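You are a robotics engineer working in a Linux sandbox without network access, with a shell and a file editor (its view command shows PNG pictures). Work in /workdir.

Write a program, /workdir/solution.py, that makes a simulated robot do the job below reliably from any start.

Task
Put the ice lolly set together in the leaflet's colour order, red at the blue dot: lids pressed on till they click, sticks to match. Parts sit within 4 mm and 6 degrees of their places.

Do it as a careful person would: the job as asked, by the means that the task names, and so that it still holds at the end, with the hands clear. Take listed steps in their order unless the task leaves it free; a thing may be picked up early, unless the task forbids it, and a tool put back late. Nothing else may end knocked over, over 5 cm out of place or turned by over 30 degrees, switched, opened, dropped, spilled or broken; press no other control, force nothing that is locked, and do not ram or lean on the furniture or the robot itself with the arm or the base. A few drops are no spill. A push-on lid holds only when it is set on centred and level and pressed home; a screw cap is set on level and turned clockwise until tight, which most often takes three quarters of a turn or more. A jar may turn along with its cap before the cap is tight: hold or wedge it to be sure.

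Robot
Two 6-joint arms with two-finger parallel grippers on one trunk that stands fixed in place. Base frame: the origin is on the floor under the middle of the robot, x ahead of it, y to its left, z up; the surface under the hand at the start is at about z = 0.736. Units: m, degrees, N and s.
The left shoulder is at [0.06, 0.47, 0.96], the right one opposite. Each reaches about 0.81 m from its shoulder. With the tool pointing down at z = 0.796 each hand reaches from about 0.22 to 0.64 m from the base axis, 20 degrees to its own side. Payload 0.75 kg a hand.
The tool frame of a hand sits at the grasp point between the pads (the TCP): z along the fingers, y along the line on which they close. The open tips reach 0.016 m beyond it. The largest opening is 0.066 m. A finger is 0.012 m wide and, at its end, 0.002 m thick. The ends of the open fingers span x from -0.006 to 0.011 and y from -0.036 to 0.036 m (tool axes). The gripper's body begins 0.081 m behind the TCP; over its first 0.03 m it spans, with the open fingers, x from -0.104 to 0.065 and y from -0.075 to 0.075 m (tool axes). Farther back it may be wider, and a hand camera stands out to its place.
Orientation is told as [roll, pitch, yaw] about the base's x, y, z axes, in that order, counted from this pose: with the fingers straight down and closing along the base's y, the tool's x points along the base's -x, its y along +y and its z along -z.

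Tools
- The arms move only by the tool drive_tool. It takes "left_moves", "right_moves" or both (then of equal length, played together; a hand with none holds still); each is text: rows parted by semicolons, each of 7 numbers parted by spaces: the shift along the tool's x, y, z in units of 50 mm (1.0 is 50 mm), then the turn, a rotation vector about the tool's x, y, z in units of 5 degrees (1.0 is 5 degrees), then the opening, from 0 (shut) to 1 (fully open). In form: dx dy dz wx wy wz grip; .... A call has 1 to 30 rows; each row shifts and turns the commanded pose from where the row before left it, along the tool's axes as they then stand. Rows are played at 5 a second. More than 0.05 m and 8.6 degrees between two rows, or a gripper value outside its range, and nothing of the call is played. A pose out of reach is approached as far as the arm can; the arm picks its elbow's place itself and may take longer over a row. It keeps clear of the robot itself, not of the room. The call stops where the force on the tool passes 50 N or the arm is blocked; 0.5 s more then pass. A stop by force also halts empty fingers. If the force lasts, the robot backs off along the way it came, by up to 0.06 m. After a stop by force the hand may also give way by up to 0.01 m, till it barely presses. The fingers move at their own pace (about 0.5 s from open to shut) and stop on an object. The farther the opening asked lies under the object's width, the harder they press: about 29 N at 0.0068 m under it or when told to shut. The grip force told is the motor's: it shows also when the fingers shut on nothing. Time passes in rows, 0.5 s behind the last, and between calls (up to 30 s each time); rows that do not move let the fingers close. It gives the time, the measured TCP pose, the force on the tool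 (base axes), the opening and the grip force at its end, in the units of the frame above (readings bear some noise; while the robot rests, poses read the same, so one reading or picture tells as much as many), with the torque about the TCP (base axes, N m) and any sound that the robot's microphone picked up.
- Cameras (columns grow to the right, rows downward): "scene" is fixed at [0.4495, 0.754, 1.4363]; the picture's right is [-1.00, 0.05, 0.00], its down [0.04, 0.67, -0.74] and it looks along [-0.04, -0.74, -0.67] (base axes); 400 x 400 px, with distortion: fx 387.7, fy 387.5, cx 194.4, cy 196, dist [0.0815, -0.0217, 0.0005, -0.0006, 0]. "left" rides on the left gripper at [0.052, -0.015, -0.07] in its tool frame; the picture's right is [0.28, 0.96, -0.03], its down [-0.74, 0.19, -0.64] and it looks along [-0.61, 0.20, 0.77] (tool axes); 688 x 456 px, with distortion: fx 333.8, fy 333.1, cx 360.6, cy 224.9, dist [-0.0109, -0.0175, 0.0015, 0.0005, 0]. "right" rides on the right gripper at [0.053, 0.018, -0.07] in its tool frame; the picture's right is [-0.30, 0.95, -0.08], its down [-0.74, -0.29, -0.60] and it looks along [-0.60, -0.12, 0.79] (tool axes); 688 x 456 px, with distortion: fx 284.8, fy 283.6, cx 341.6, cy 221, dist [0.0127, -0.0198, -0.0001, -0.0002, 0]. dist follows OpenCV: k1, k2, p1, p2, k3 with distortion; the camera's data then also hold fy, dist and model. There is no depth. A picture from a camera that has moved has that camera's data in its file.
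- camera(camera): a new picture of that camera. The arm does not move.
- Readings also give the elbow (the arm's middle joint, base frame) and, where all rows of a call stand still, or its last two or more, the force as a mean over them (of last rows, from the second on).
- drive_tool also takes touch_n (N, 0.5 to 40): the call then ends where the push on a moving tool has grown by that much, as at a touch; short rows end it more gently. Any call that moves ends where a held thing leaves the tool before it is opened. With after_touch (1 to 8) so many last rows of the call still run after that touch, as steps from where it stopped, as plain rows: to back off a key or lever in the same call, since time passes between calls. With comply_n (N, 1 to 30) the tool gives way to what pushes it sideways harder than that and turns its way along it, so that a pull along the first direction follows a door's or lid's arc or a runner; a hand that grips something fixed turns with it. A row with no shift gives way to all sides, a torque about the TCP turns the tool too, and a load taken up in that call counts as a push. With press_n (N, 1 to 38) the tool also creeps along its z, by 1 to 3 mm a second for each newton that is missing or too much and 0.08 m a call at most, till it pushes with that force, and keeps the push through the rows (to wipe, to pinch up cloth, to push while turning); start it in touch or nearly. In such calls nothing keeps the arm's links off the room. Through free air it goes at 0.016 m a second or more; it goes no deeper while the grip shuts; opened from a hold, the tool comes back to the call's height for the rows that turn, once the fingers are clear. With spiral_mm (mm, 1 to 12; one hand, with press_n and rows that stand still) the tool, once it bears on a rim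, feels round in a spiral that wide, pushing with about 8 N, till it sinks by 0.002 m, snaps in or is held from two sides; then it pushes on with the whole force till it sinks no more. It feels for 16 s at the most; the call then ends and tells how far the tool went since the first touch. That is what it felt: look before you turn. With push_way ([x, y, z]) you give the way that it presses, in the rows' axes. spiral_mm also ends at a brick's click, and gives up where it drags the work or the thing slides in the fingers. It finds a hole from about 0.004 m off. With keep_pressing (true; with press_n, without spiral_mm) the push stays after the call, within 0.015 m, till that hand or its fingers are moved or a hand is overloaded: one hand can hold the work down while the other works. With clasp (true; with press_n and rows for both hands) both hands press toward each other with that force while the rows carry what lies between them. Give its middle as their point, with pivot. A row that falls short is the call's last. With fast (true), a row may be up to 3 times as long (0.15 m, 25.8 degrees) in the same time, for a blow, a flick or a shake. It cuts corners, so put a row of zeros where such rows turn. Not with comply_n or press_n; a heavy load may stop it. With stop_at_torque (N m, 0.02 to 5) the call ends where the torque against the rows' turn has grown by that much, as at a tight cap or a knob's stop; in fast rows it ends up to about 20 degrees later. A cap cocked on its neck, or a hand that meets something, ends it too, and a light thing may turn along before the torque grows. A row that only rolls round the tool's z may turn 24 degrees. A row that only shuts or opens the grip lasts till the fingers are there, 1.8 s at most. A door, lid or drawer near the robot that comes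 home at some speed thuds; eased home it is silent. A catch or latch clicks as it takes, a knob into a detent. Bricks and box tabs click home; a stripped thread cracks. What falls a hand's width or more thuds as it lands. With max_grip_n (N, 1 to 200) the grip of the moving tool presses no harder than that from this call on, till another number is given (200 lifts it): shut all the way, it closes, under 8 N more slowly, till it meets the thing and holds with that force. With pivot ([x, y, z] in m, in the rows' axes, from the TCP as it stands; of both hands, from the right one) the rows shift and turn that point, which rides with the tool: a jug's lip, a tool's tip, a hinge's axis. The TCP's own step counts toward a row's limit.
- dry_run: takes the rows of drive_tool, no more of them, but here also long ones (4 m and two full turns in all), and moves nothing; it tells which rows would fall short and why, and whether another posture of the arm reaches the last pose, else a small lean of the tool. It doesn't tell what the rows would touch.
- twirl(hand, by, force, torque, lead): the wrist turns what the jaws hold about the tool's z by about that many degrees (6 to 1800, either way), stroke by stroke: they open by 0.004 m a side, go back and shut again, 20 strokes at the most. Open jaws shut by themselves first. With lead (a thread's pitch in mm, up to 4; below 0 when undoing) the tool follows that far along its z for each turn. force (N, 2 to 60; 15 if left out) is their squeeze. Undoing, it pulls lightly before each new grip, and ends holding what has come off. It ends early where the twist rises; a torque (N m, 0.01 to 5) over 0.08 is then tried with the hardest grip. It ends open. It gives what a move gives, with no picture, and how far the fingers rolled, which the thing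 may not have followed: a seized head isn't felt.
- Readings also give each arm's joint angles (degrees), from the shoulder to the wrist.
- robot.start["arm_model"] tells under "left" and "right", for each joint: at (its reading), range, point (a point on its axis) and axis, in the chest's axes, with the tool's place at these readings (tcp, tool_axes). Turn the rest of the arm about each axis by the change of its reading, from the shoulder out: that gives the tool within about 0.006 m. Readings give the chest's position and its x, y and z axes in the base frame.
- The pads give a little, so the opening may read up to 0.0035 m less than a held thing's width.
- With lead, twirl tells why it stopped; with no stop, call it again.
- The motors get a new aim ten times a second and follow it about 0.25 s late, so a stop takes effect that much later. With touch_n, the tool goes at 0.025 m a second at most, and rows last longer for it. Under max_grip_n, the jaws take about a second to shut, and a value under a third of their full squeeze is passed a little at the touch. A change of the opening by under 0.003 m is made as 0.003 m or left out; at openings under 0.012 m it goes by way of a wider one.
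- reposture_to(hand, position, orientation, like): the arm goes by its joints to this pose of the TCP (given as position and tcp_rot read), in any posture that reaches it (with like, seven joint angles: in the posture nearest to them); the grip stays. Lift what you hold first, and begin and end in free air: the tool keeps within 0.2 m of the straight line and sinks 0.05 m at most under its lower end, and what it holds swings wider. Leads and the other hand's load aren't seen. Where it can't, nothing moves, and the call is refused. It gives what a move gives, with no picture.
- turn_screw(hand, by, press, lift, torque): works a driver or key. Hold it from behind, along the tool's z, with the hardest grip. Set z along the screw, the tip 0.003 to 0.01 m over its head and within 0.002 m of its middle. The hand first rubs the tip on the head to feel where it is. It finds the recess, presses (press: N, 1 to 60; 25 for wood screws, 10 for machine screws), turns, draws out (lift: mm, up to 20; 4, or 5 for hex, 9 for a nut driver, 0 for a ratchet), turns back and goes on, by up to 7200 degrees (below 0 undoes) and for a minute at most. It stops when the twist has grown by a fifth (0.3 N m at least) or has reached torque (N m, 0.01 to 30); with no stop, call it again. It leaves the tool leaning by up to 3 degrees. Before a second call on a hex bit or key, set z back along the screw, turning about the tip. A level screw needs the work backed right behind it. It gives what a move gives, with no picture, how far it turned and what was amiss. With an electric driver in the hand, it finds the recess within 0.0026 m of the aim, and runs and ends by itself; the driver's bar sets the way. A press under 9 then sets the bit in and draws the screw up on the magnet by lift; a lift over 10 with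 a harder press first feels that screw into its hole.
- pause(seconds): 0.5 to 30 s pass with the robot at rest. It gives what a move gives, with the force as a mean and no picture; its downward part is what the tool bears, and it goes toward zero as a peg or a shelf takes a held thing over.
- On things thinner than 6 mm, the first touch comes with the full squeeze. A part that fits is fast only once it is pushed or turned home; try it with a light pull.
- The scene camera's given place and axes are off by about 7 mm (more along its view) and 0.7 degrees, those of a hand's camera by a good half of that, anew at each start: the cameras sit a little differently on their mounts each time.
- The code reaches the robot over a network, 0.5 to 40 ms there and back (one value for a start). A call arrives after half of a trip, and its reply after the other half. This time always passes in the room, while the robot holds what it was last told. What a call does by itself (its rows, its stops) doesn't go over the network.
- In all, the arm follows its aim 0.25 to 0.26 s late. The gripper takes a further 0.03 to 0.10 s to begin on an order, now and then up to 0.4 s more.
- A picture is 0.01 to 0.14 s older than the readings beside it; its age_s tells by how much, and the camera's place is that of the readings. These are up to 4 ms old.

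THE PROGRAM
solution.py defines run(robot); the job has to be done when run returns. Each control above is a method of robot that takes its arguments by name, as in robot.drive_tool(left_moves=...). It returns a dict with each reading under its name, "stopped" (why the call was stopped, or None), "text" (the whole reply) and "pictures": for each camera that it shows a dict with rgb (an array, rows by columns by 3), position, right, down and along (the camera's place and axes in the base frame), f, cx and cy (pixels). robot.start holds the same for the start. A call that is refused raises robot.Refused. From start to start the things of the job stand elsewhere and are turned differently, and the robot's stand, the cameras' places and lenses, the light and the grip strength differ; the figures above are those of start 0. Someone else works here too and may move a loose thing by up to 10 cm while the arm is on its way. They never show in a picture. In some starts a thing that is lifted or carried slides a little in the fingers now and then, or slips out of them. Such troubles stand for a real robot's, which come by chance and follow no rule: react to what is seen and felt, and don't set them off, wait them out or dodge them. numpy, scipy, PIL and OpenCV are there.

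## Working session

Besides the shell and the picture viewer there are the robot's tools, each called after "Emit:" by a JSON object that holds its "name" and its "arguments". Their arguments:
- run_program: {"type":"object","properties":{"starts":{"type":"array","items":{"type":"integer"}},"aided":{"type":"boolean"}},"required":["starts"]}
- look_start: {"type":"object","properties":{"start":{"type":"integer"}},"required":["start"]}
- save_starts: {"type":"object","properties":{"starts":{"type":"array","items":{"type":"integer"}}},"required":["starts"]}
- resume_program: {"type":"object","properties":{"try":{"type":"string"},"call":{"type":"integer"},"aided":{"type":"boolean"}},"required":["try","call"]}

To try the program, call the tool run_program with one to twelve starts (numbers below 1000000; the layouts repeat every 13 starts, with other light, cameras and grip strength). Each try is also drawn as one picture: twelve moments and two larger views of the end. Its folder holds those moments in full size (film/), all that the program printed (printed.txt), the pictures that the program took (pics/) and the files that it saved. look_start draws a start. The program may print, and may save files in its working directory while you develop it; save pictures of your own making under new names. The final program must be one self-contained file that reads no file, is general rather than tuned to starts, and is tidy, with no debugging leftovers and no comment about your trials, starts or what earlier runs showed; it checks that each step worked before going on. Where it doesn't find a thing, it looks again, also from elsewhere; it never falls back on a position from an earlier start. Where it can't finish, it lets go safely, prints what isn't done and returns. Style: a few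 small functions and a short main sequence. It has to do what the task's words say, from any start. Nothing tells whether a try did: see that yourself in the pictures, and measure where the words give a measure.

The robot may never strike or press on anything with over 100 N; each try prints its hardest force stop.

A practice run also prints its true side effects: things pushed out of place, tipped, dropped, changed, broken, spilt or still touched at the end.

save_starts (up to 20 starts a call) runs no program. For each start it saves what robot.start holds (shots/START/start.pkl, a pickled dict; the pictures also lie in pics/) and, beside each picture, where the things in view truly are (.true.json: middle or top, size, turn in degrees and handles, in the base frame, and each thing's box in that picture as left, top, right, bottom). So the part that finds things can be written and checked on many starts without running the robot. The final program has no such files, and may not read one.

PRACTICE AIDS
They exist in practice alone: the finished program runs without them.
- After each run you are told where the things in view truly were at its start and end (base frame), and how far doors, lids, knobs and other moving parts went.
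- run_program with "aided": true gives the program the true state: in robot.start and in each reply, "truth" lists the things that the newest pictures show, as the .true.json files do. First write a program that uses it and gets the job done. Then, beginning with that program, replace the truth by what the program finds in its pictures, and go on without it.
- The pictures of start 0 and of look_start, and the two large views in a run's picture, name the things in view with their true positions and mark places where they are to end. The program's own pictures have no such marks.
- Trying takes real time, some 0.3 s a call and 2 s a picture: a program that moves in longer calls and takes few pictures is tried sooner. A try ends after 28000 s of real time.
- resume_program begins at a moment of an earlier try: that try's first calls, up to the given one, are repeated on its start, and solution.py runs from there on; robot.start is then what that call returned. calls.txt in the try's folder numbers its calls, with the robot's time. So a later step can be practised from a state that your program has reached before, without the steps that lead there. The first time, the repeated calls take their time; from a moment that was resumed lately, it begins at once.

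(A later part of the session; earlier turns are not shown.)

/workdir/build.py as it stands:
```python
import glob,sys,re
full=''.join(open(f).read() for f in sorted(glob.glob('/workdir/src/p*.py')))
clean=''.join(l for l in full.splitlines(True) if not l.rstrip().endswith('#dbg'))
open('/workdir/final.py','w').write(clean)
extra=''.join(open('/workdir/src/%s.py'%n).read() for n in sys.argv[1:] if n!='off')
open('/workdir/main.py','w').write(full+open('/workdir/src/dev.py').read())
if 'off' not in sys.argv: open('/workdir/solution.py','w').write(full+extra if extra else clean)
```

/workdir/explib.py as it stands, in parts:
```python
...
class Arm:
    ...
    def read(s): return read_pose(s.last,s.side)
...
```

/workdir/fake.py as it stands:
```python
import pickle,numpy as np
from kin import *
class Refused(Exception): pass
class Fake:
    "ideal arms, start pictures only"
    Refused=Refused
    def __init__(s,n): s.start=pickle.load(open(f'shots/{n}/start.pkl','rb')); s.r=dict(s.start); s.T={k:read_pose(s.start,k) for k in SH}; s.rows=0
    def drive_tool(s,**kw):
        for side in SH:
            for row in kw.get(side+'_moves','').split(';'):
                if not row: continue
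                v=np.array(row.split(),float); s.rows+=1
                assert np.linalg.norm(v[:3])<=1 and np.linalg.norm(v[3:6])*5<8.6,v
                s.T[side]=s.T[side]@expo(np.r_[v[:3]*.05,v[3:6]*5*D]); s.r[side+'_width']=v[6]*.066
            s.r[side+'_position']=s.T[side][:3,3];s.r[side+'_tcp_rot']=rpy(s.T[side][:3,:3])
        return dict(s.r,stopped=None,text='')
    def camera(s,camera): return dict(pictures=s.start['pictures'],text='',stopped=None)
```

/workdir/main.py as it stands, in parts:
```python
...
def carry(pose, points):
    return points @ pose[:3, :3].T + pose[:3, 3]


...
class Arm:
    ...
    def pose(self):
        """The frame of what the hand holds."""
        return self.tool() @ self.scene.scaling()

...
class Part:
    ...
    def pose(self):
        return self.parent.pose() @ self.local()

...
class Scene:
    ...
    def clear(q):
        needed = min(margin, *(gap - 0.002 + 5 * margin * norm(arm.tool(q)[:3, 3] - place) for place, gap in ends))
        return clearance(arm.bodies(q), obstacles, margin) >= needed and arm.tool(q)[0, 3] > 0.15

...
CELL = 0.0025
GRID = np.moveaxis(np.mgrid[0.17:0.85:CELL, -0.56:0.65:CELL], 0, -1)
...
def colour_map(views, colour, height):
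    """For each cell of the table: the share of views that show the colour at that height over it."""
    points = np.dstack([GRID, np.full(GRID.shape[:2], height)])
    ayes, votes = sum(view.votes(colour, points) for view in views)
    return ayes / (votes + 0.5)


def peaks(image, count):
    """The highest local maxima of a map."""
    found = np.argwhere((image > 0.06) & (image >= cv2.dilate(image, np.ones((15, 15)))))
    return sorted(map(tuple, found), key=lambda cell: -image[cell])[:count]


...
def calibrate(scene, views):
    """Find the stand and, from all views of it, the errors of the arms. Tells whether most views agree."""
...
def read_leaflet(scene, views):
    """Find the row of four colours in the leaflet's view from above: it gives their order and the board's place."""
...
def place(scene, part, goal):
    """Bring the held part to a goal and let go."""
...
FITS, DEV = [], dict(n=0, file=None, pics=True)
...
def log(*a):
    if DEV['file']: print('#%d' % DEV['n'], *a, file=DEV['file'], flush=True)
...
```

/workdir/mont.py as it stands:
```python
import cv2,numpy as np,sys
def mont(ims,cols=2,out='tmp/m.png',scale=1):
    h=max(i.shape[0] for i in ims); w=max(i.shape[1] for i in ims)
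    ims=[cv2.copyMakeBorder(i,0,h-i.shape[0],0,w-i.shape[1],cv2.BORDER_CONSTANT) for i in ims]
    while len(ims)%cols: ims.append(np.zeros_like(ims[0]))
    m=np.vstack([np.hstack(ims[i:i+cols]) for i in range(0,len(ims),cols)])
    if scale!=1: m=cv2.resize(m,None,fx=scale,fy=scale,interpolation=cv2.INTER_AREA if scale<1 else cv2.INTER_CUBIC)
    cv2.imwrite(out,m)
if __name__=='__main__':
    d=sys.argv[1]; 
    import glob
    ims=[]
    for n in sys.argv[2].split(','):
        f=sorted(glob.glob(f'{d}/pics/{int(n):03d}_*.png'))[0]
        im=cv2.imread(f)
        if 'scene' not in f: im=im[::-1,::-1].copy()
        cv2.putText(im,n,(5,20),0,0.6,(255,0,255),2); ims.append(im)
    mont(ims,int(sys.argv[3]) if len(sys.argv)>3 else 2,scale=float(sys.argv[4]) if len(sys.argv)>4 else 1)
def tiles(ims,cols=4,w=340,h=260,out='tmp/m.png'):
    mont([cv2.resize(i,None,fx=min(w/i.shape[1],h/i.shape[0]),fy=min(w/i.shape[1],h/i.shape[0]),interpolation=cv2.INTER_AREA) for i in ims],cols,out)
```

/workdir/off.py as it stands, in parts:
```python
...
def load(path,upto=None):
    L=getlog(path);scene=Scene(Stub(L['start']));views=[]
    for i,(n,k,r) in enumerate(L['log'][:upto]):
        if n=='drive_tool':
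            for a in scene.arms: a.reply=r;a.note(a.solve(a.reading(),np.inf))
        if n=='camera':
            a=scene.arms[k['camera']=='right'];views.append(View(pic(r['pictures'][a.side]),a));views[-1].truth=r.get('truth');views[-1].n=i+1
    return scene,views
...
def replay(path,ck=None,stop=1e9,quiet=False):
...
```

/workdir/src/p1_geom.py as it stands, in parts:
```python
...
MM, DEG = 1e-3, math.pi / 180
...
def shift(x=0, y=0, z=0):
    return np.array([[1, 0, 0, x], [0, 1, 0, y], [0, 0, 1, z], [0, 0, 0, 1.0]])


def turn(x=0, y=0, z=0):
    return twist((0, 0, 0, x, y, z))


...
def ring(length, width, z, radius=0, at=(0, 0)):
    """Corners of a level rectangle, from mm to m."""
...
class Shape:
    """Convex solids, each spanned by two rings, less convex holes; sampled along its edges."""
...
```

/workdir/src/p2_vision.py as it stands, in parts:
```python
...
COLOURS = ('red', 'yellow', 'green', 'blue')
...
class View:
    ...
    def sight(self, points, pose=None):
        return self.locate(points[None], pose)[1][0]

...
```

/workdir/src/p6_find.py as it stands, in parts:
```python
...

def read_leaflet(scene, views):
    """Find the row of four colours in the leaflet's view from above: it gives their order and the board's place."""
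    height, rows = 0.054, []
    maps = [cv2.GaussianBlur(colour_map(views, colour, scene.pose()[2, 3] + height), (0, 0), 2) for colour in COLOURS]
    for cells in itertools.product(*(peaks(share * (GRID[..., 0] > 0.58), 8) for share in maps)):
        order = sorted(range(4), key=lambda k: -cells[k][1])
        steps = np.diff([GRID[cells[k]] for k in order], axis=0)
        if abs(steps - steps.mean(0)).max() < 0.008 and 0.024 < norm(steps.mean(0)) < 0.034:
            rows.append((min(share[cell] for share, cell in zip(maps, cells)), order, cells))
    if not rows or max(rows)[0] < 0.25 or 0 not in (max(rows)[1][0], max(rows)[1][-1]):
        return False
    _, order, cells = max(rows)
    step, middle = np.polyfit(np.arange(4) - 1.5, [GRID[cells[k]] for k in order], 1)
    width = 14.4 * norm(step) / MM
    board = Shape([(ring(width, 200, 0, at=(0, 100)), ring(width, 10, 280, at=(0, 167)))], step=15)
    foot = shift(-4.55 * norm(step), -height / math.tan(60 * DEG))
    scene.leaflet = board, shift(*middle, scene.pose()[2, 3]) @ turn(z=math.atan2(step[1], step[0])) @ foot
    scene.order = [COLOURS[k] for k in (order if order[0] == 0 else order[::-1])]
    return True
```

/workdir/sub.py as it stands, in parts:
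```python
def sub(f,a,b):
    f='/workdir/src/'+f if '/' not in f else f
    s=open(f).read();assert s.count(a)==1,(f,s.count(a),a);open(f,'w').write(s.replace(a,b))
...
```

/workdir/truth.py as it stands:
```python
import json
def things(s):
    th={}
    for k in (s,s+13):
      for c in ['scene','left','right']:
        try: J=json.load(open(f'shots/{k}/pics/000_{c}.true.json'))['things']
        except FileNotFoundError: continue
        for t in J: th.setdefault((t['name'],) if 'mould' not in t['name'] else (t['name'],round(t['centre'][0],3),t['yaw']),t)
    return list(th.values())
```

View /workdir/tmp/m.png

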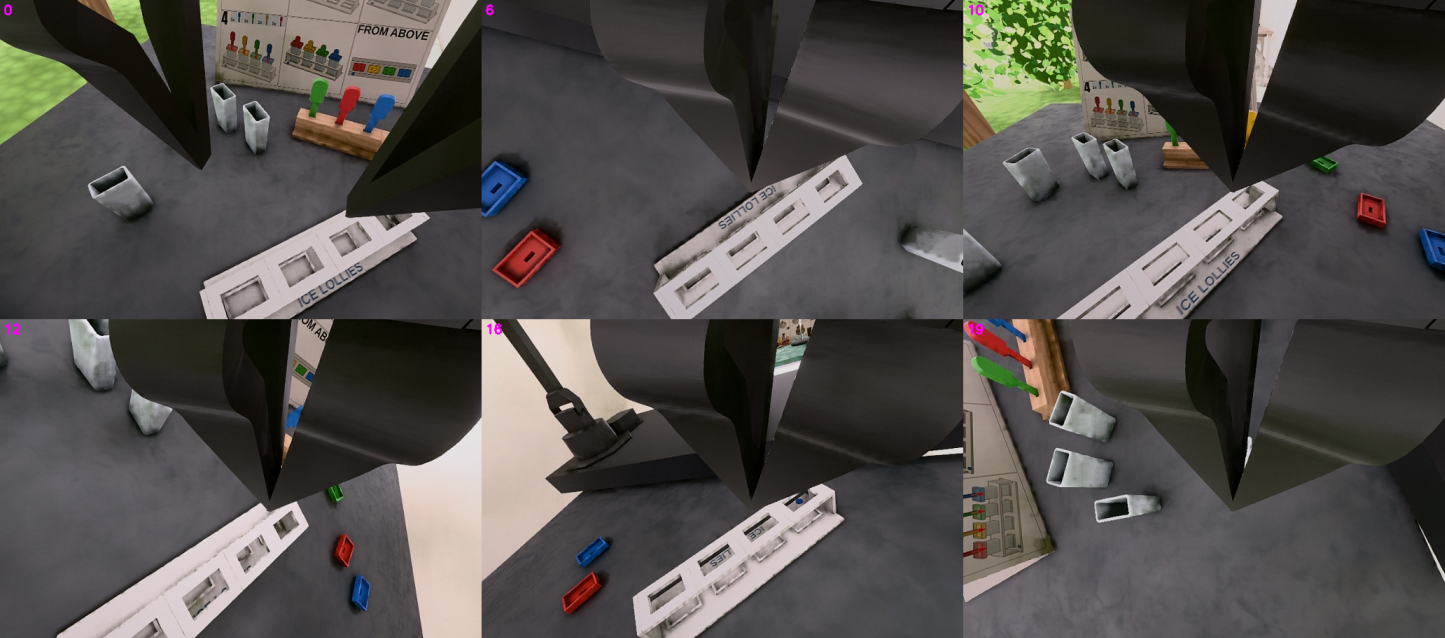

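```bash
cd /workdir; cat t18.py; cat > t40.py <<'E'
from off import *
run=sys.argv[1]
class Stop(BaseException): pass
def spy(scene,views):
    pickle.dump(0,open('tmp/x.pkl','wb'));raise Stop
keep=S.read_leaflet;S.read_leaflet=spy
scene,F=replay(run,quiet=True);views=F['explore']['views']
height,rows=.054,[]
maps = [cv2.GaussianBlur(colour_map(views, colour, scene.pose()[2, 3] + height), (0, 0), 2) for colour in COLOURS]
for cells in itertools.product(*(peaks(share * (GRID[..., 0] > 0.58), 8) for share in maps)):
    order = sorted(range(4), key=lambda k: -cells[k][1])
    steps = np.diff([GRID[cells[k]] for k in order], axis=0)
    if abs(steps - steps.mean(0)).max() < 0.008 and 0.024 < norm(steps.mean(0)) < 0.034:
        print(np.array([share[cell] for share, cell in zip(maps, cells)]), order, [GRID[c]*1000 for c in cells])
for c,m in zip(COLOURS,maps): print(c,[(tuple(np.int32(GRID[p]*1000).tolist()),round(float(m[p]),2)) for p in peaks(m*(GRID[...,0]>.58),12)])
im=sum(m[...,None]*np.array(c) for m,c in zip(maps,[(0,0,255),(0,255,255),(0,255,0),(255,80,0)]))
ims=[np.uint8(np.clip(im,0,255))[::-1,::-1].copy()]
c=np.array([[.72,-.05,.8]])
best=sorted(views,key=lambda v:-v.sight(c)[0])[:5];print([(v.n,v.sight(c)) for v in best])
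ims+=[np.uint8(np.clip(v.rgb[::-1,::-1,::-1],0,255)).copy() for v in best]
mont(ims,3,scale=.75)
E
python3 t40.py 031_start255; grep -n "def votes" -A22 src/p2_vision.py
```

```text
from off import *
import resource
mem=lambda:resource.getrusage(0).ru_maxrss//1024
for run in sys.argv[1:]:
    run,_,upto=run.partition(':')
    upto=int(upto) if upto else int([l for l in open('runs/%s/log.txt'%run) if 'explore' in l][0].split()[0][1:])
    scene,views=load(run,upto);t=time.time();DEV['file']=io.StringIO()
    out=[run,calibrate(scene,views),orient(scene,views),read_leaflet(scene,views),DEV['file'].getvalue()[3:].strip()]
    review(scene,views);FITS.clear()
    out+=[l.split()[3][0]+l.split()[-1][2:] for l in DEV['file'].getvalue().split('\n') if 'found' in l]
    for p in scene.parts:
        if not p.parent: h=hunch(scene,p,views);out+=['MISS(%s)'%p,None if h is None else h[:2,3]]
        elif rigid(p.pose())[2,2]<.9: out+=['LYING(%s)'%p,p.centre()]
    print(*out,'| %d MB %.0f s'%(mem(),time.time()-t),flush=True)
ENDED Stop()
[0.60 0.38 0.35 0.32] [1, 2, 3, 0] [array([765.00,  42.50]), array([782.50, 142.50]), array([780.00, 110.00]), array([777.50,  80.00])]
[0.35 0.38 0.35 0.32] [0, 1, 2, 3] [array([792.50, 175.00]), array([782.50, 142.50]), array([780.00, 110.00]), array([777.50,  80.00])]
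red [((765, 42), 0.6), ((600, 62), 0.6), ((760, 312), 0.39), ((792, 174), 0.35), ((847, 260), 0.19), ((732, 240), 0.19), ((585, 7), 0.15), ((847, 387), 0.13), ((625, 132), 0.12), ((737, 272), 0.12), ((585, 140), 0.09), ((847, 99), 0.08)]
yellow [((642, -142), 0.71), ((775, 19), 0.69), ((592, -40), 0.42), ((782, 142), 0.38), ((752, 299), 0.29), ((642, -80), 0.28), ((665, 312), 0.24), ((582, -90), 0.21), ((817, 242), 0.2), ((640, 352), 0.19), ((587, 625), 0.19), ((642, -210), 0.19)]
green [((777, -17), 0.76), ((605, 114), 0.47), ((580, -187), 0.36), ((780, 109), 0.35), ((755, 274), 0.31), ((792, 164), 0.29), ((847, 497), 0.25), ((585, -237), 0.25), ((597, -115), 0.17), ((847, 447), 0.16), ((802, 554), 0.14), ((710, 577), 0.13)]
blue [((782, -50), 0.71), ((597, 10), 0.4), ((760, 247), 0.33), ((787, 127), 0.32), ((777, 79), 0.32), ((580, -67), 0.2), ((612, 47), 0.15)]
[(31, array([1.00])), (51, array([1.00])), (56, array([1.00])), (60, array([1.00])), (5, array([0.00]))]
69:    def votes(self, colour, points):
70-        """How much speaks for the colour at a grid of points of the room, and how much could."""
71-        pixels, sight = self.locate(points)
72-        return np.array([self.tint(colour, pixels) * sight, sight])
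73-
74-    def channels(self, colour):
75-        """An image with one channel for a thing's creases and one that is bright within its outline."""
76-        if colour == 'white':
77-            return np.float32(cv2.merge([functools.reduce(cv2.min, cv2.split(self.rgb))] * 2))
78-        return cv2.transform(np.float32(self.rgb), np.float32([(0.5, 0.5, 0.5), CHANNELS[colour]]))
79-
80-    def tint(self, colour, pixels):
81-        """How far the pixels have the colour, from 0 to 1. White counts as far as it outshines what is round it."""
82-        if colour not in self.masks:
83-            soft = cv2.GaussianBlur(np.float32(self.rgb), (0, 0), 0.7)
84-            hue, saturation, value = cv2.split(cv2.cvtColor(soft, cv2.COLOR_RGB2HSV))
85-            if colour == 'white':
86-                mask = (saturation < 0.3) * np.clip(value / (cv2.blur(value, (81, 81)) + 5) - 0.6, 0, 1)
87-            else:
88-                middle, width, full = HUES[colour]
89-                strength = np.minimum(2 * saturation / full - 1, saturation * value / 10 - 0.6)
90-                mask = (abs((hue - middle + 180) % 360 - 180) < width) * np.clip(strength, 0, 1)
91-            self.masks[colour] = np.uint8(255 * mask)
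```

View /workdir/tmp/m.png

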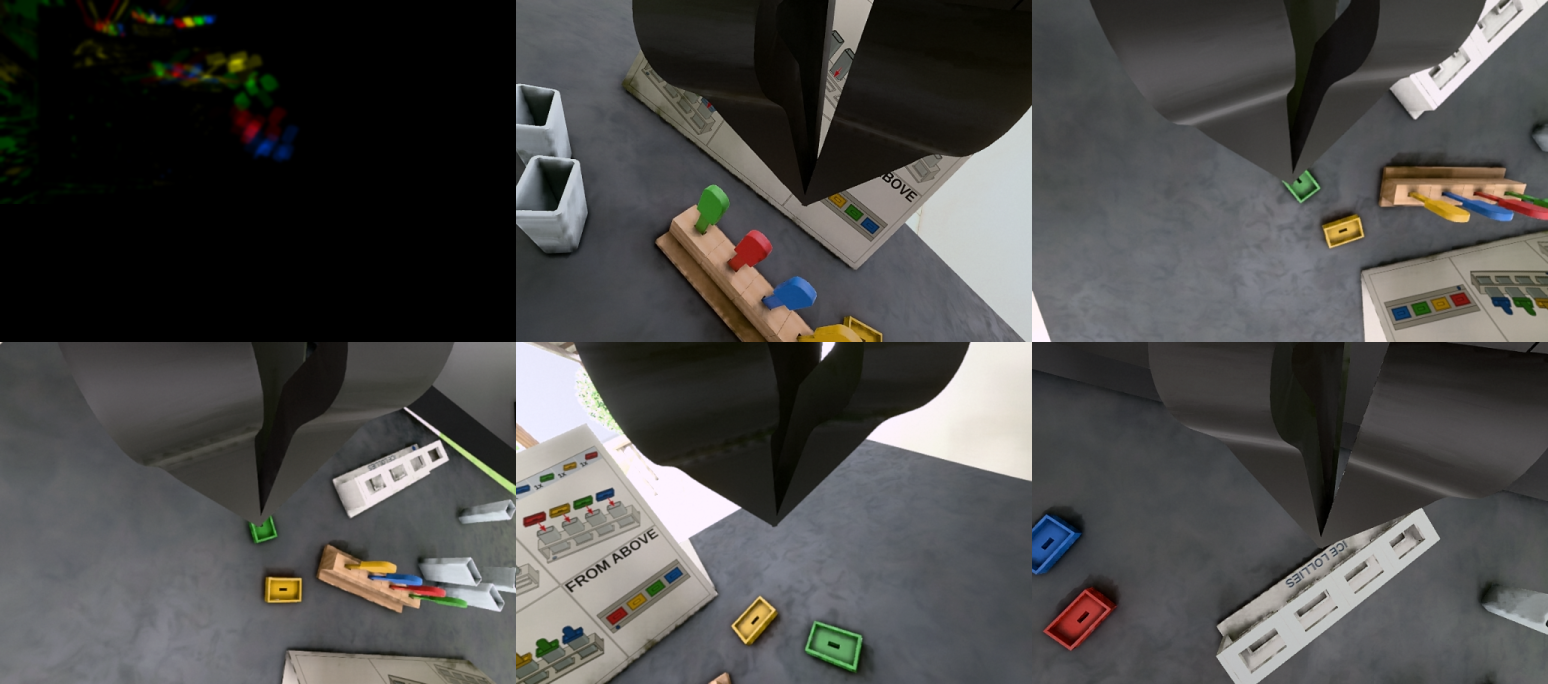

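```bash
cd /workdir && nproc; free -g | head -2; mkdir -p tmp/maps; cat > t41.py <<'E'
from off import *
for run in sys.argv[1:]:
    try:
        ex=[int(l.split()[0][1:]) for l in open('runs/%s/log.txt'%run) if 'explore' in l]
        scene,views=load(run,ex[0]);DEV['file']=None
        ok=calibrate(scene,views);FITS.clear()
        maps=np.float16([[colour_map(views,c,scene.pose()[2,3]+h) for c in COLOURS] for h in (.054,)])
        r=read_leaflet(scene,views)
        votes=sum(v.votes('red',np.dstack([GRID,np.full(GRID.shape[:2],scene.pose()[2,3]+.054)]))[1] for v in views)
        pickle.dump(dict(ok=ok,maps=maps,r=r,order=scene.order,pose=scene.leaflet[1],corners=carry(scene.leaflet[1],scene.leaflet[0].corners),votes=np.float16(votes)),open('tmp/maps/%s.pkl'%run,'wb'))
        print(run,ok,r,''.join(c[0] for c in scene.order),end='; ',flush=True)
    except Exception as e: print(run,repr(e))
E
ls -d runs/0{17,19,21,22,23,31}_*/log.pkl | cut -d/ -f2 > tmp/runs.txt; wc -l tmp/runs.txt; time (cat tmp/runs.txt | NB=1 OMP_NUM_THREADS=1 xargs -P $(nproc) -n 3 python3 t41.py)
```

```text
2
               total        used        free      shared  buff/cache   available
Mem:               3           0           2           0           0           3
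62 tmp/runs.txt
017_start117 True True rygb; 017_start122 True True rygb; 017_start119 True True rygb; 017_start124 True True rygb; 017_start121 True True rygb; 017_start125 True True rygb; 017_start126 True True rygb; 017_start129 True True rygb; 017_start127 True True rygb; 019_start132 True True rygb; 017_start128 True True rygb; 019_start134 True True rygb; 019_start138 True True rygb; 019_start145 True True rygb; 019_start141 True True rygb; 019_start147 True True rygb; 019_start142 True True rygb; 019_start151 True True rygb; 021_start166 True True rygb; 021_start170 True True rygb; 021_start167 True True rygb; 021_start171 True True rygb; 021_start169 True True rygb; 021_start173 True True rygb; 021_start174 True True rygb; 022_start188 True True rygb; 021_start177 True True rygb; 022_start189 True True rygb; 022_start185 True True rygb; 022_start191 True True rygb; 022_start194 True True rygb; 022_start202 True True rygb; 022_start198 True True rygb; 022_start204 True True rygb; 022_start201 True True rygb; 022_start207 True True rygb; 022_start212 True True rygb; 023_start222 True True rygb; 022_start218 True True rygb; 023_start223 True True rygb; 023_start221 True True rygb; 023_start225 True True rygb; 023_start226 True True rygb; 023_start235 True True rygb; 023_start229 True True rygb; 023_start236 True True rygb; 023_start232 True True rygb; 023_start239 True True rygb; 023_start244 True True rygb; 031_start247 True True rygb; 023_start245 True True rygb; 031_start248 True True rygb; 031_start246 True True rygb; 031_start249 True True rygb; 031_start250 True True rygb; 031_start253 True True rygb; 031_start251 True True rygb; 031_start254 True True rygb; 031_start255 True True rbgy; 031_start252 True True rygb; 031_start256 True True rygb; 031_start257 True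 True rygb; 
real	2m50.438s
user	5m23.351s
sys	0m3.170s
```

```bash
cd /workdir && sed -n 1,30p src/p1_geom.py; cat > t42.py <<'E'
import os;os.environ['NB']='1'
from off import *
from scipy.ndimage import map_coordinates
import collections
def row(maps,blur):
    maps=[cv2.GaussianBlur(np.float32(m),(0,0),blur) for m in maps]
    reds=np.argwhere((maps[0]>.2)&(GRID[...,0]>.58))
    steps=np.array([(a*math.sin(b*DEG),-a*math.cos(b*DEG)) for a in np.arange(.026,.0331,.0005) for b in range(-25,26)])/CELL
    shares=np.array([[map_coordinates(m,(reds[:,None]+k*steps).T,order=1) for m in maps] for k in range(4)])
    orders=[(0,*r) for r in itertools.permutations((1,2,3))]
    sc=np.array([shares[range(4),o].prod(0) for o in orders])**.25
    o,s,r=np.unravel_index(sc.argmax(),sc.shape)
    far=norm(reds-reds[r],axis=1)>12
    return orders[o],GRID[tuple(reds[r])]+1.5*CELL*steps[s],steps[s]*CELL,sc.max(),sc[:,:,far].max(initial=0),np.delete(sc,o,0).max(),len(reds)
R=collections.defaultdict(list)
for f in sorted(glob.glob('tmp/maps/*.pkl')): R[int(f.split('start')[1][:-4])%13].append(f)
for l in sorted(R):
    new,old,q=[],[],[]
    for f in R[l]:
        d=pickle.load(open(f,'rb'));o,m,s,a,b,c,n=row(d['maps'][0],float(sys.argv[1]))
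        P=shift(*m)@turn(z=math.atan2(s[1],s[0]))@shift(-4.55*norm(s),-.054/math.tan(60*DEG))
        g=lambda P:(*P[:2,3]*1000,math.degrees(math.atan2(P[1,0],P[0,0])))
        new.append((*g(P),norm(s)*1000));old.append(g(d['pose']));q.append('%s%.2f/%.2f/%.2f'%('' if o==(0,1,2,3) else 'XXX',a,b,c))
    print(l,'new',np.median(new,0),np.ptp(new,axis=0),'old',np.ptp(old,axis=0),*q,n)
E
time python3 t42.py 3
```

```text
"""Assemble the ice lolly set: moulds into the stand, lids onto the moulds, sticks through the lids.

The hand cameras fit edge models to the things. One Kalman filter holds the things' poses and the
errors of both arms. Grasps, views and paths are searched against these models.
"""
import contextlib
import functools
import itertools
import math
import re
from collections import namedtuple

import cv2
import numpy as np
from numpy.linalg import inv, norm
from scipy.ndimage import binary_fill_holes
from scipy.spatial.transform import Rotation

MM, DEG = 1e-3, math.pi / 180
RNG = np.random.default_rng(0)


# ---------------------------------------------------------------- poses

def twist(v):
    """Pose from a shift and a rotation vector."""
    pose = np.eye(4)
    pose[:3, :3], pose[:3, 3] = cv2.Rodrigues(np.array(v[3:], float))[0], v[:3]
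    return pose

0 new [ 680.04   27.58 -106.00   29.50] [1.66 3.89 1.00 0.50] old [1.87 1.33 0.73] 0.54/0.31/0.15 0.51/0.19/0.14 0.47/0.16/0.16 0.33/0.21/0.11 128
1 new [ 654.08 -126.61  -93.50   28.00] [9.75 6.90 3.00 1.00] old [3.03 5.73 0.54] 0.46/0.20/0.20 0.42/0.30/0.23 0.47/0.18/0.16 0.48/0.23/0.23 184
2 new [726.98 164.63 -87.00  27.50] [4.11 7.41 1.00 1.00] old [6.77 9.43 3.25] 0.53/0.40/0.24 0.50/0.36/0.20 0.54/0.37/0.31 0.51/0.29/0.21 0.54/0.25/0.24 0.39/0.32/0.16 0.44/0.40/0.26 1029
3 new [784.55 -63.63 -95.00  30.00] [5.59 6.94 5.00 1.50] old [2.43 7.81 3.28] 0.47/0.06/0.17 0.52/0.04/0.18 0.52/0.15/0.16 375
4 new [693.82 113.87 -90.00  27.50] [5.30 4.19 2.00 1.00] old [7.78 3.16 2.16] 0.48/0.27/0.20 0.43/0.00/0.10 0.48/0.31/0.23 0.49/0.26/0.23 0.42/0.31/0.24 0.49/0.00/0.10 0.50/0.32/0.17 107
5 new [666.82  45.75 -82.00  29.00] [7.77 5.47 2.00 0.50] old [6.43 5.40 1.65] 0.55/0.21/0.09 0.50/0.31/0.17 0.51/0.35/0.20 0.51/0.27/0.17 0.54/0.29/0.15 488
6 new [665.65 150.94 -88.00  30.00] [ 6.68 11.36  3.00  2.50] old [5.25 9.48 1.64] 0.44/0.28/0.21 0.46/0.36/0.22 0.49/0.00/0.15 78
7 new [688.90  97.39 -85.50  29.25] [13.14  6.85  3.00  1.00] old [14.18  2.68  3.05] 0.51/0.28/0.19 0.47/0.30/0.17 0.50/0.27/0.14 0.44/0.29/0.14 505
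8 new [722.16 136.36 -83.00  31.50] [ 7.82 15.07  3.00  4.50] old [ 53.26 119.02  19.23] 0.52/0.34/0.13 0.52/0.34/0.19 0.53/0.28/0.17 0.36/0.30/0.23 0.39/0.17/0.17 0.55/0.28/0.22 531
9 new [683.00  79.64 -83.00  29.75] [6.88 5.53 1.00 1.00] old [5.97 6.45 1.20] 0.52/0.34/0.18 0.48/0.21/0.13 0.48/0.06/0.12 0.52/0.29/0.17 474
10 new [709.75  43.87 -93.00  27.50] [5.08 6.07 1.00 0.50] old [4.47 5.70 1.01] 0.54/0.17/0.20 0.51/0.31/0.18 0.56/0.16/0.16 0.45/0.38/0.19 0.50/0.42/0.19 494
11 new [724.08 102.86 -87.00  30.00] [ 5.47 11.09  2.00  2.00] old [ 5.73 11.44  2.34] 0.55/0.32/0.19 0.57/0.27/0.18 0.62/0.32/0.23 0.52/0.37/0.20 0.52/0.23/0.19 275
12 new [ 688.21   56.99 -102.00   29.50] [9.17 7.46 3.00 1.00] old [6.81 5.57 0.80] 0.49/0.42/0.18 0.55/0.28/0.19 0.50/0.35/0.18 0.47/0.23/0.11 0.49/0.31/0.11 371
real	0m9.862s
user	0m9.655s
sys	0m0.400s
```

```bash
cd /workdir && sed -i 's/sc\[:,:,far\].max(initial=0),/sc[:,:,far].max(initial=0),(reds[(sc.max((0,1))*far).argmax()]-reds[r])[1]*.25,/; s/o,m,s,a,b,c,n=row/o,m,s,a,b,dy,c,n=row/; s/%s%.2f\/%.2f\/%.2f/%s%.0f\/%.0f@%d\/%.0f/; s/XXX.,a,b,c)/XXX'"'"',100*a,100*b,dy,100*c)/' t42.py && python3 t42.py 2
```

```text
0 new [ 677.55   27.46 -105.50   29.50] [6.66 9.51 2.00 1.50] old [1.87 1.33 0.73] 74/39@11/17 69/25@14/16 66/22@25/19 48/26@25/12 203
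1 new [ 654.90 -125.64  -94.00   28.25] [5.76 6.42 2.00 1.00] old [3.03 5.73 0.54] 64/24@10/23 59/41@13/32 66/36@13/18 66/29@14/27 254
2 new [725.65 164.00 -86.00  27.50] [8.07 7.81 4.00 1.00] old [6.77 9.43 3.25] 72/54@12/31 68/46@12/23 72/48@12/38 68/37@13/24 73/35@12/31 53/41@13/19 60/54@13/32 1093
3 new [784.55 -62.11 -95.00  30.50] [9.89 7.32 6.00 1.50] old [2.43 7.81 3.28] 58/4@19/18 70/2@17/21 66/18@15/18 422
4 new [693.82 113.87 -90.00  27.50] [5.30 4.19 2.00 1.00] old [7.78 3.16 2.16] 68/35@11/26 61/24@16/16 68/46@25/27 68/33@11/28 59/44@11/32 70/32@12/26 71/41@12/21 123
5 new [666.82  45.75 -82.00  29.00] [ 7.40 11.00  2.00  1.50] old [6.43 5.40 1.65] 74/26@26/6 69/39@12/20 70/45@12/23 69/32@13/19 70/37@13/22 569
6 new [665.65 150.94 -88.00  30.00] [5.41 7.68 2.00 1.50] old [5.25 9.48 1.64] 61/40@12/24 64/46@12/26 68/30@13/18 133
7 new [684.98  95.40 -85.00  29.00] [7.77 5.54 0.00 1.00] old [14.18  2.68  3.05] 67/36@12/23 63/37@12/19 65/35@27/14 61/40@11/16 566
8 new [720.72 133.26 -82.00  31.25] [ 6.26 20.21  4.00  3.00] old [ 53.26 119.02  19.23] 65/43@14/14 66/40@16/23 67/33@16/21 44/34@13/26 51/26@10/21 67/34@13/28 606
9 new [681.10  79.64 -82.50  29.75] [8.04 5.48 2.00 0.50] old [5.97 6.45 1.20] 70/43@13/20 67/26@13/16 66/32@27/10 70/44@28/21 530
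10 new [709.75  43.87 -93.00  27.50] [5.08 6.07 1.00 0.50] old [4.47 5.70 1.01] 73/31@10/31 71/38@13/18 75/18@8/18 65/52@12/22 69/53@11/23 563
11 new [721.58 100.93 -87.00  30.00] [ 5.45 10.55  3.00  2.00] old [ 5.73 11.44  2.34] 70/39@12/22 73/37@28/19 76/40@28/27 66/46@14/22 70/31@29/23 352
12 new [ 689.52   59.49 -103.00   29.50] [3.35 5.29 1.00 1.00] old [6.81 5.57 0.80] 65/53@12/21 75/34@12/21 68/43@10/21 65/31@25/11 67/38@10/13 449
```

```bash
cd /workdir && cat > e1.py <<'E'
from sub import *
t=open('src/p6_find.py').read()
t=t[:t.index('def read_leaflet')]+'''def colour_row(views, height):
    """The plainest row of four evenly spaced colours that begins with red, of like ones the farthest to the right.

    Returns how plain it is, its colours, its middle and its step.
    """
    maps = [cv2.GaussianBlur(colour_map(views, colour, height), (0, 0), 2.2) for colour in COLOURS]
    starts = GRID.reshape(-1, 2)[np.argsort(-maps[0] * (GRID[..., 0] > 0.58), axis=None)[:800]]
    steps = np.array([turn(z=yaw * DEG)[:2, 0] * gap * MM for yaw in range(-120, -59) for gap in np.arange(26, 33, 0.5)])
    cells = [((starts[:, None] + k * steps - GRID[0, 0]) / CELL).T for k in range(4)]
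    shares = np.array([[map_coordinates(share, at, order=1) for share in maps] for at in cells])
    orders = [(0, *rest) for rest in itertools.permutations((1, 2, 3))]
    scores = np.array([shares[range(4), order].prod(0) for order in orders]) ** 0.25
    order, step, start = best = np.unravel_index(np.argmax(scores * (1 - starts[:, 1])), scores.shape)
    return scores[best], [COLOURS[k] for k in orders[order]], starts[start] + 1.5 * steps[step], steps[step]


def read_leaflet(scene, views):
    """Find the leaflet's view from above: it gives the colours' order and the board's place."""
    height = 0.054
    score, order, middle, step = colour_row(views, scene.pose()[2, 3] + height)
    log(' leaflet %.2f' % score, order, middle / MM, step / MM) #dbg
    if score < 0.32:
        return False
    width = 14.4 * norm(step) / MM
    board = Shape([(ring(width, 200, 0, at=(0, 100)), ring(width, 10, 280, at=(0, 167)))], step=15)
    foot = shift(-4.55 * norm(step), -height / math.tan(60 * DEG))
    scene.leaflet = board, shift(*middle, scene.pose()[2, 3]) @ turn(z=math.atan2(step[1], step[0])) @ foot
    scene.order = order
    return True
'''
open('src/p6_find.py','w').write(t)
sub('p1_geom.py','import binary_fill_holes','import binary_fill_holes, map_coordinates')
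E
python3 e1.py; python3 build.py off; python3 lint.py; cat > t43.py <<'E'
from off import *
import collections
R=collections.defaultdict(list)
for f in sorted(glob.glob('tmp/maps/*.pkl')): R[int(f.split('start')[1][:-4])%13].append(f)
for l in sorted(R):
    new,q=[],[]
    for f in R[l]:
        d=pickle.load(open(f,'rb'));S.colour_map=lambda v,c,h:np.float32(d['maps'][0][COLOURS.index(c)])
        a,o,m,s=colour_row(0,0)
        new.append((*m*1000,math.degrees(math.atan2(s[1],s[0])),norm(s)*1000));q.append('%s%.0f'%('' if o==list(COLOURS) else 'XXX',a*100))
    print(l,np.median(new,0),np.ptp(new,axis=0),*q)
E
time python3 t43.py
```

```text
undefined {}
once ['__str__', 'run']
lines 1668 long 0
0 [ 672.70 -110.40 -106.00   29.50] [1.56 1.98 1.00 1.00] 70 65 62 45
1 [ 677.84 -256.19  -94.00   27.75] [2.43 1.75 2.00 1.00] 60 55 62 62
2 [765.73  42.06 -86.00  27.50] [1.83 5.84 4.00 1.00] 68 65 68 64 69 50 57
3 [ 805.22 -203.00  -95.00   30.50] [8.23 2.08 5.00 1.50] 56 67 63
4 [725.69 -11.50 -90.00  26.50] [5.00 2.52 2.00 1.50] 64 57 64 64 55 65 67
5 [716.05 -81.32 -82.00  29.00] [4.25 2.60 1.00 0.50] 70 65 66 66 67
6 [700.79  17.31 -88.00  30.00] [1.83 2.52 2.00 1.50] 57 60 64
7 [727.54 -33.33 -85.00  29.00] [7.57 0.75 0.00 0.50] 64 59 62 57
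8 [771.83  -0.61 -80.50  30.50] [ 3.68 12.07  4.00  3.00] 63 63 64 42 48 65
9 [729.18 -50.54 -82.50  29.75] [4.13 3.14 2.00 0.50] 66 63 62 66
10 [732.88 -81.19 -93.00  27.50] [5.72 4.96 1.00 0.50] 69 66 71 60 65
11 [759.86 -32.44 -87.00  30.00] [2.66 6.00 0.00 2.00] 68 70 74 63 67
12 [ 690.21  -79.89 -102.00   29.50] [5.00 2.33 1.00 0.50] 61 71 64 61 63
real	0m21.602s
user	0m20.458s
sys	0m1.284s
```

```bash
cd /workdir && grep -h "MOVE" runs/031_start249/log.txt | tr '\n' ';'; echo; for r in runs/0{17,19,21,22,23}_*; do n=${r##*start}; [ $((n%13)) = 2 ] && { echo -n "$r "; grep -h "explore" $r/log.txt | awk '{printf "%.2f ",$5}'; grep "MOVE .* stick" $r/log.txt | cut -d' ' -f3,5,6 | tr '\n' ';'; echo; }; done; grep -n "found\|gone" runs/031_start249/log.txt | cut -c1-160 | head -30; cat t8.py | head -40
```

```text
#60 MOVE white mould le+4 0;#112 MOVE white mould ls+4 0;#173 MOVE white mould le+4 0;#301 MOVE white mould le+4 0;#338 MOVE red lid rs+52 0;#382 MOVE blue lid rs+4 0;#423 MOVE green lid rs+4 0;#469 MOVE yellow lid re-37 0.55;#551 MOVE white mould ls+4 0;#587 MOVE yellow stick le+52 0;#646 MOVE red stick le+36 0;#685 MOVE green stick le+28 0;
runs/017_start119 1.07 red le+36 red;green le+28 green;blue le-60 wood;blue le+28 blue;yellow le+52 yellow;
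runs/019_start132 1.07 yellow le+52 0;red le+36 0;green le+28 0;blue le+60 0;blue le+84 0;blue re-68 0;
runs/019_start145 1.07 yellow le+52 0;red le+36 0;green le+28 0;blue le+60 0;
runs/021_start171 1.07 yellow le+52 0;red le+36 0;green le+28 0;blue le+60 0;blue le+28 0;
runs/023_start223 1.07 yellow le+52 0;red le+36 0;green le+28 0;blue le+60 0;blue le+44 0;blue le+28 0;
runs/023_start236 1.06 1.07 yellow le+44 0;red le+36 0;green le+28 0;blue le+60 0;blue le+28 0;
3:#60  found wood holder on table [628.99  71.53 760.94] [ 0.00 -0.00  1.00] 0.86
4:#60  found red lid on table [ 670.20 -314.37  749.45] [-0.00 -0.00  1.00] 0.93
5:#60  found yellow lid on table [ 587.19 -174.05  749.25] [-0.00 -0.00  1.00] 0.98
6:#60  found green lid on table [ 375.10 -233.89  748.83] [-0.00 -0.00  1.00] 0.98
7:#60  found blue lid on table [ 477.60 -277.27  748.22] [-0.00 -0.00  1.00] 0.95
8:#60  found red stick on wood holder [630.72  97.67 804.04] [-0.00 -0.02  1.00] 0.93
9:#60  found yellow stick on wood holder [628.49  43.90 803.16] [0.00 0.03 1.00] 0.91
10:#60  found green stick on wood holder [641.32 150.46 803.66] [-0.00  0.03  1.00] 1.00
11:#60  found blue stick on wood holder [618.96  -8.71 802.68] [ 0.00 -0.03  1.00] 0.98
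12:#60  found white mould on table [480.27 336.33 784.13] [-0.00 -0.00  1.00] 0.89
13:#60  found white mould on table [414.16 383.37 783.16] [-0.00 -0.00  1.00] 0.87
14:#60  found white mould on table [492.59 436.44 783.10] [-0.00 -0.00  1.00] 0.91
15:#60  found white mould on table [343.77 275.66 783.28] [-0.00  0.00  1.00] 0.92
from off import *
import fake
def world(n):
    scene=Scene(fake.Fake(n));th=things(n);st=[t for t in th if t['name']=='lolly stand'][0]
    scene.belief.x[scene.slot]=math.log(st['size'][0]/.292),st['foot_top_z'][0]-.738;scene.unseen=[]
    scene.stand.attach(scene,shift(*np.array(st['centre'][:2])/scene.scale()),turn(z=st['yaw']*DEG),np.zeros(6));truthify(scene,n)
    lf={0:(.774,.005,-105,.429),4:(.784,.114,-89,.389),2:(.82,.167,-90,.4),5:(.766,.055,-83,.41),6:(.76,.161,-88,.41)}
    for t in th:
        if t['name']=='leaflet': lf[n]=(*t['centre'][:2],t['yaw'],t['size'][0])
    x,y,a,w=lf.get(n,(.8,0,-90,.42))
    scene.leaflet=Shape([(ring(w*1000, 200, 0, at=(0, 100)), ring(w*1000, 10, 280, at=(0, 167)))], step=15),shift(x,y,scene.pose()[2,3])@turn(z=a*DEG)@shift(y=-.235*w)
    return scene
def desc(p):
    g=p.pose;return '%s%s%+d%s'%(p.arm.side[0],'se'[int(abs(g[0,1])>.72)],round(math.degrees(math.acos(-g[2,2]))*np.sign(-g[2,0])),'k' if .1<abs(g[0,1])<.9 else '')
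if __name__=='__main__':
  for n in map(int,sys.argv[1:]):
    scene=world(n);t=time.time();line=f'{n}: '
    J=[[(m,Goal(scene.stand,shift(x*MM,0,47*MM),shift(z=-.042),.046)) for m,x in zip(scene.moulds,WINDOWS)]]
    J+=[[(scene.lids[c],Goal(m,shift(z=79*MM),np.eye(4),.006)) for c,m in zip(COLOURS,scene.moulds)]]
    J+=[[(scene.sticks[c],Goal(scene.lids[c],shift(z=-55.9*MM),np.eye(4),.066)) for c in COLOURS]]
    for jobs in J:
      while jobs:
        costs=[best_way(scene,p,grasps(scene,p,rigid(p.pose())),g)[0] for p,g in jobs]
        i=int(np.argmax([c if c<np.inf else -1 for c in costs]));p,g=jobs.pop(i);line+=p.colour[0]+':'
        for k in range(3):
            try: p.goal=g;gr,end=plan_move(scene,p)
            except Trouble: line+='XXXX';break
            line+=desc(gr);p.attach(*end[:3],np.zeros(6))
            if end.parent is g.parent: break
            line+='>H>' if end.parent is scene.holder else '>' if end.offset[2,2]>.5 else '>L>'
        p.attach(*g[:3],np.zeros(6));line+='(%.0f) '%costs[i]
    print(line,'%.0fs'%(time.time()-t))
```

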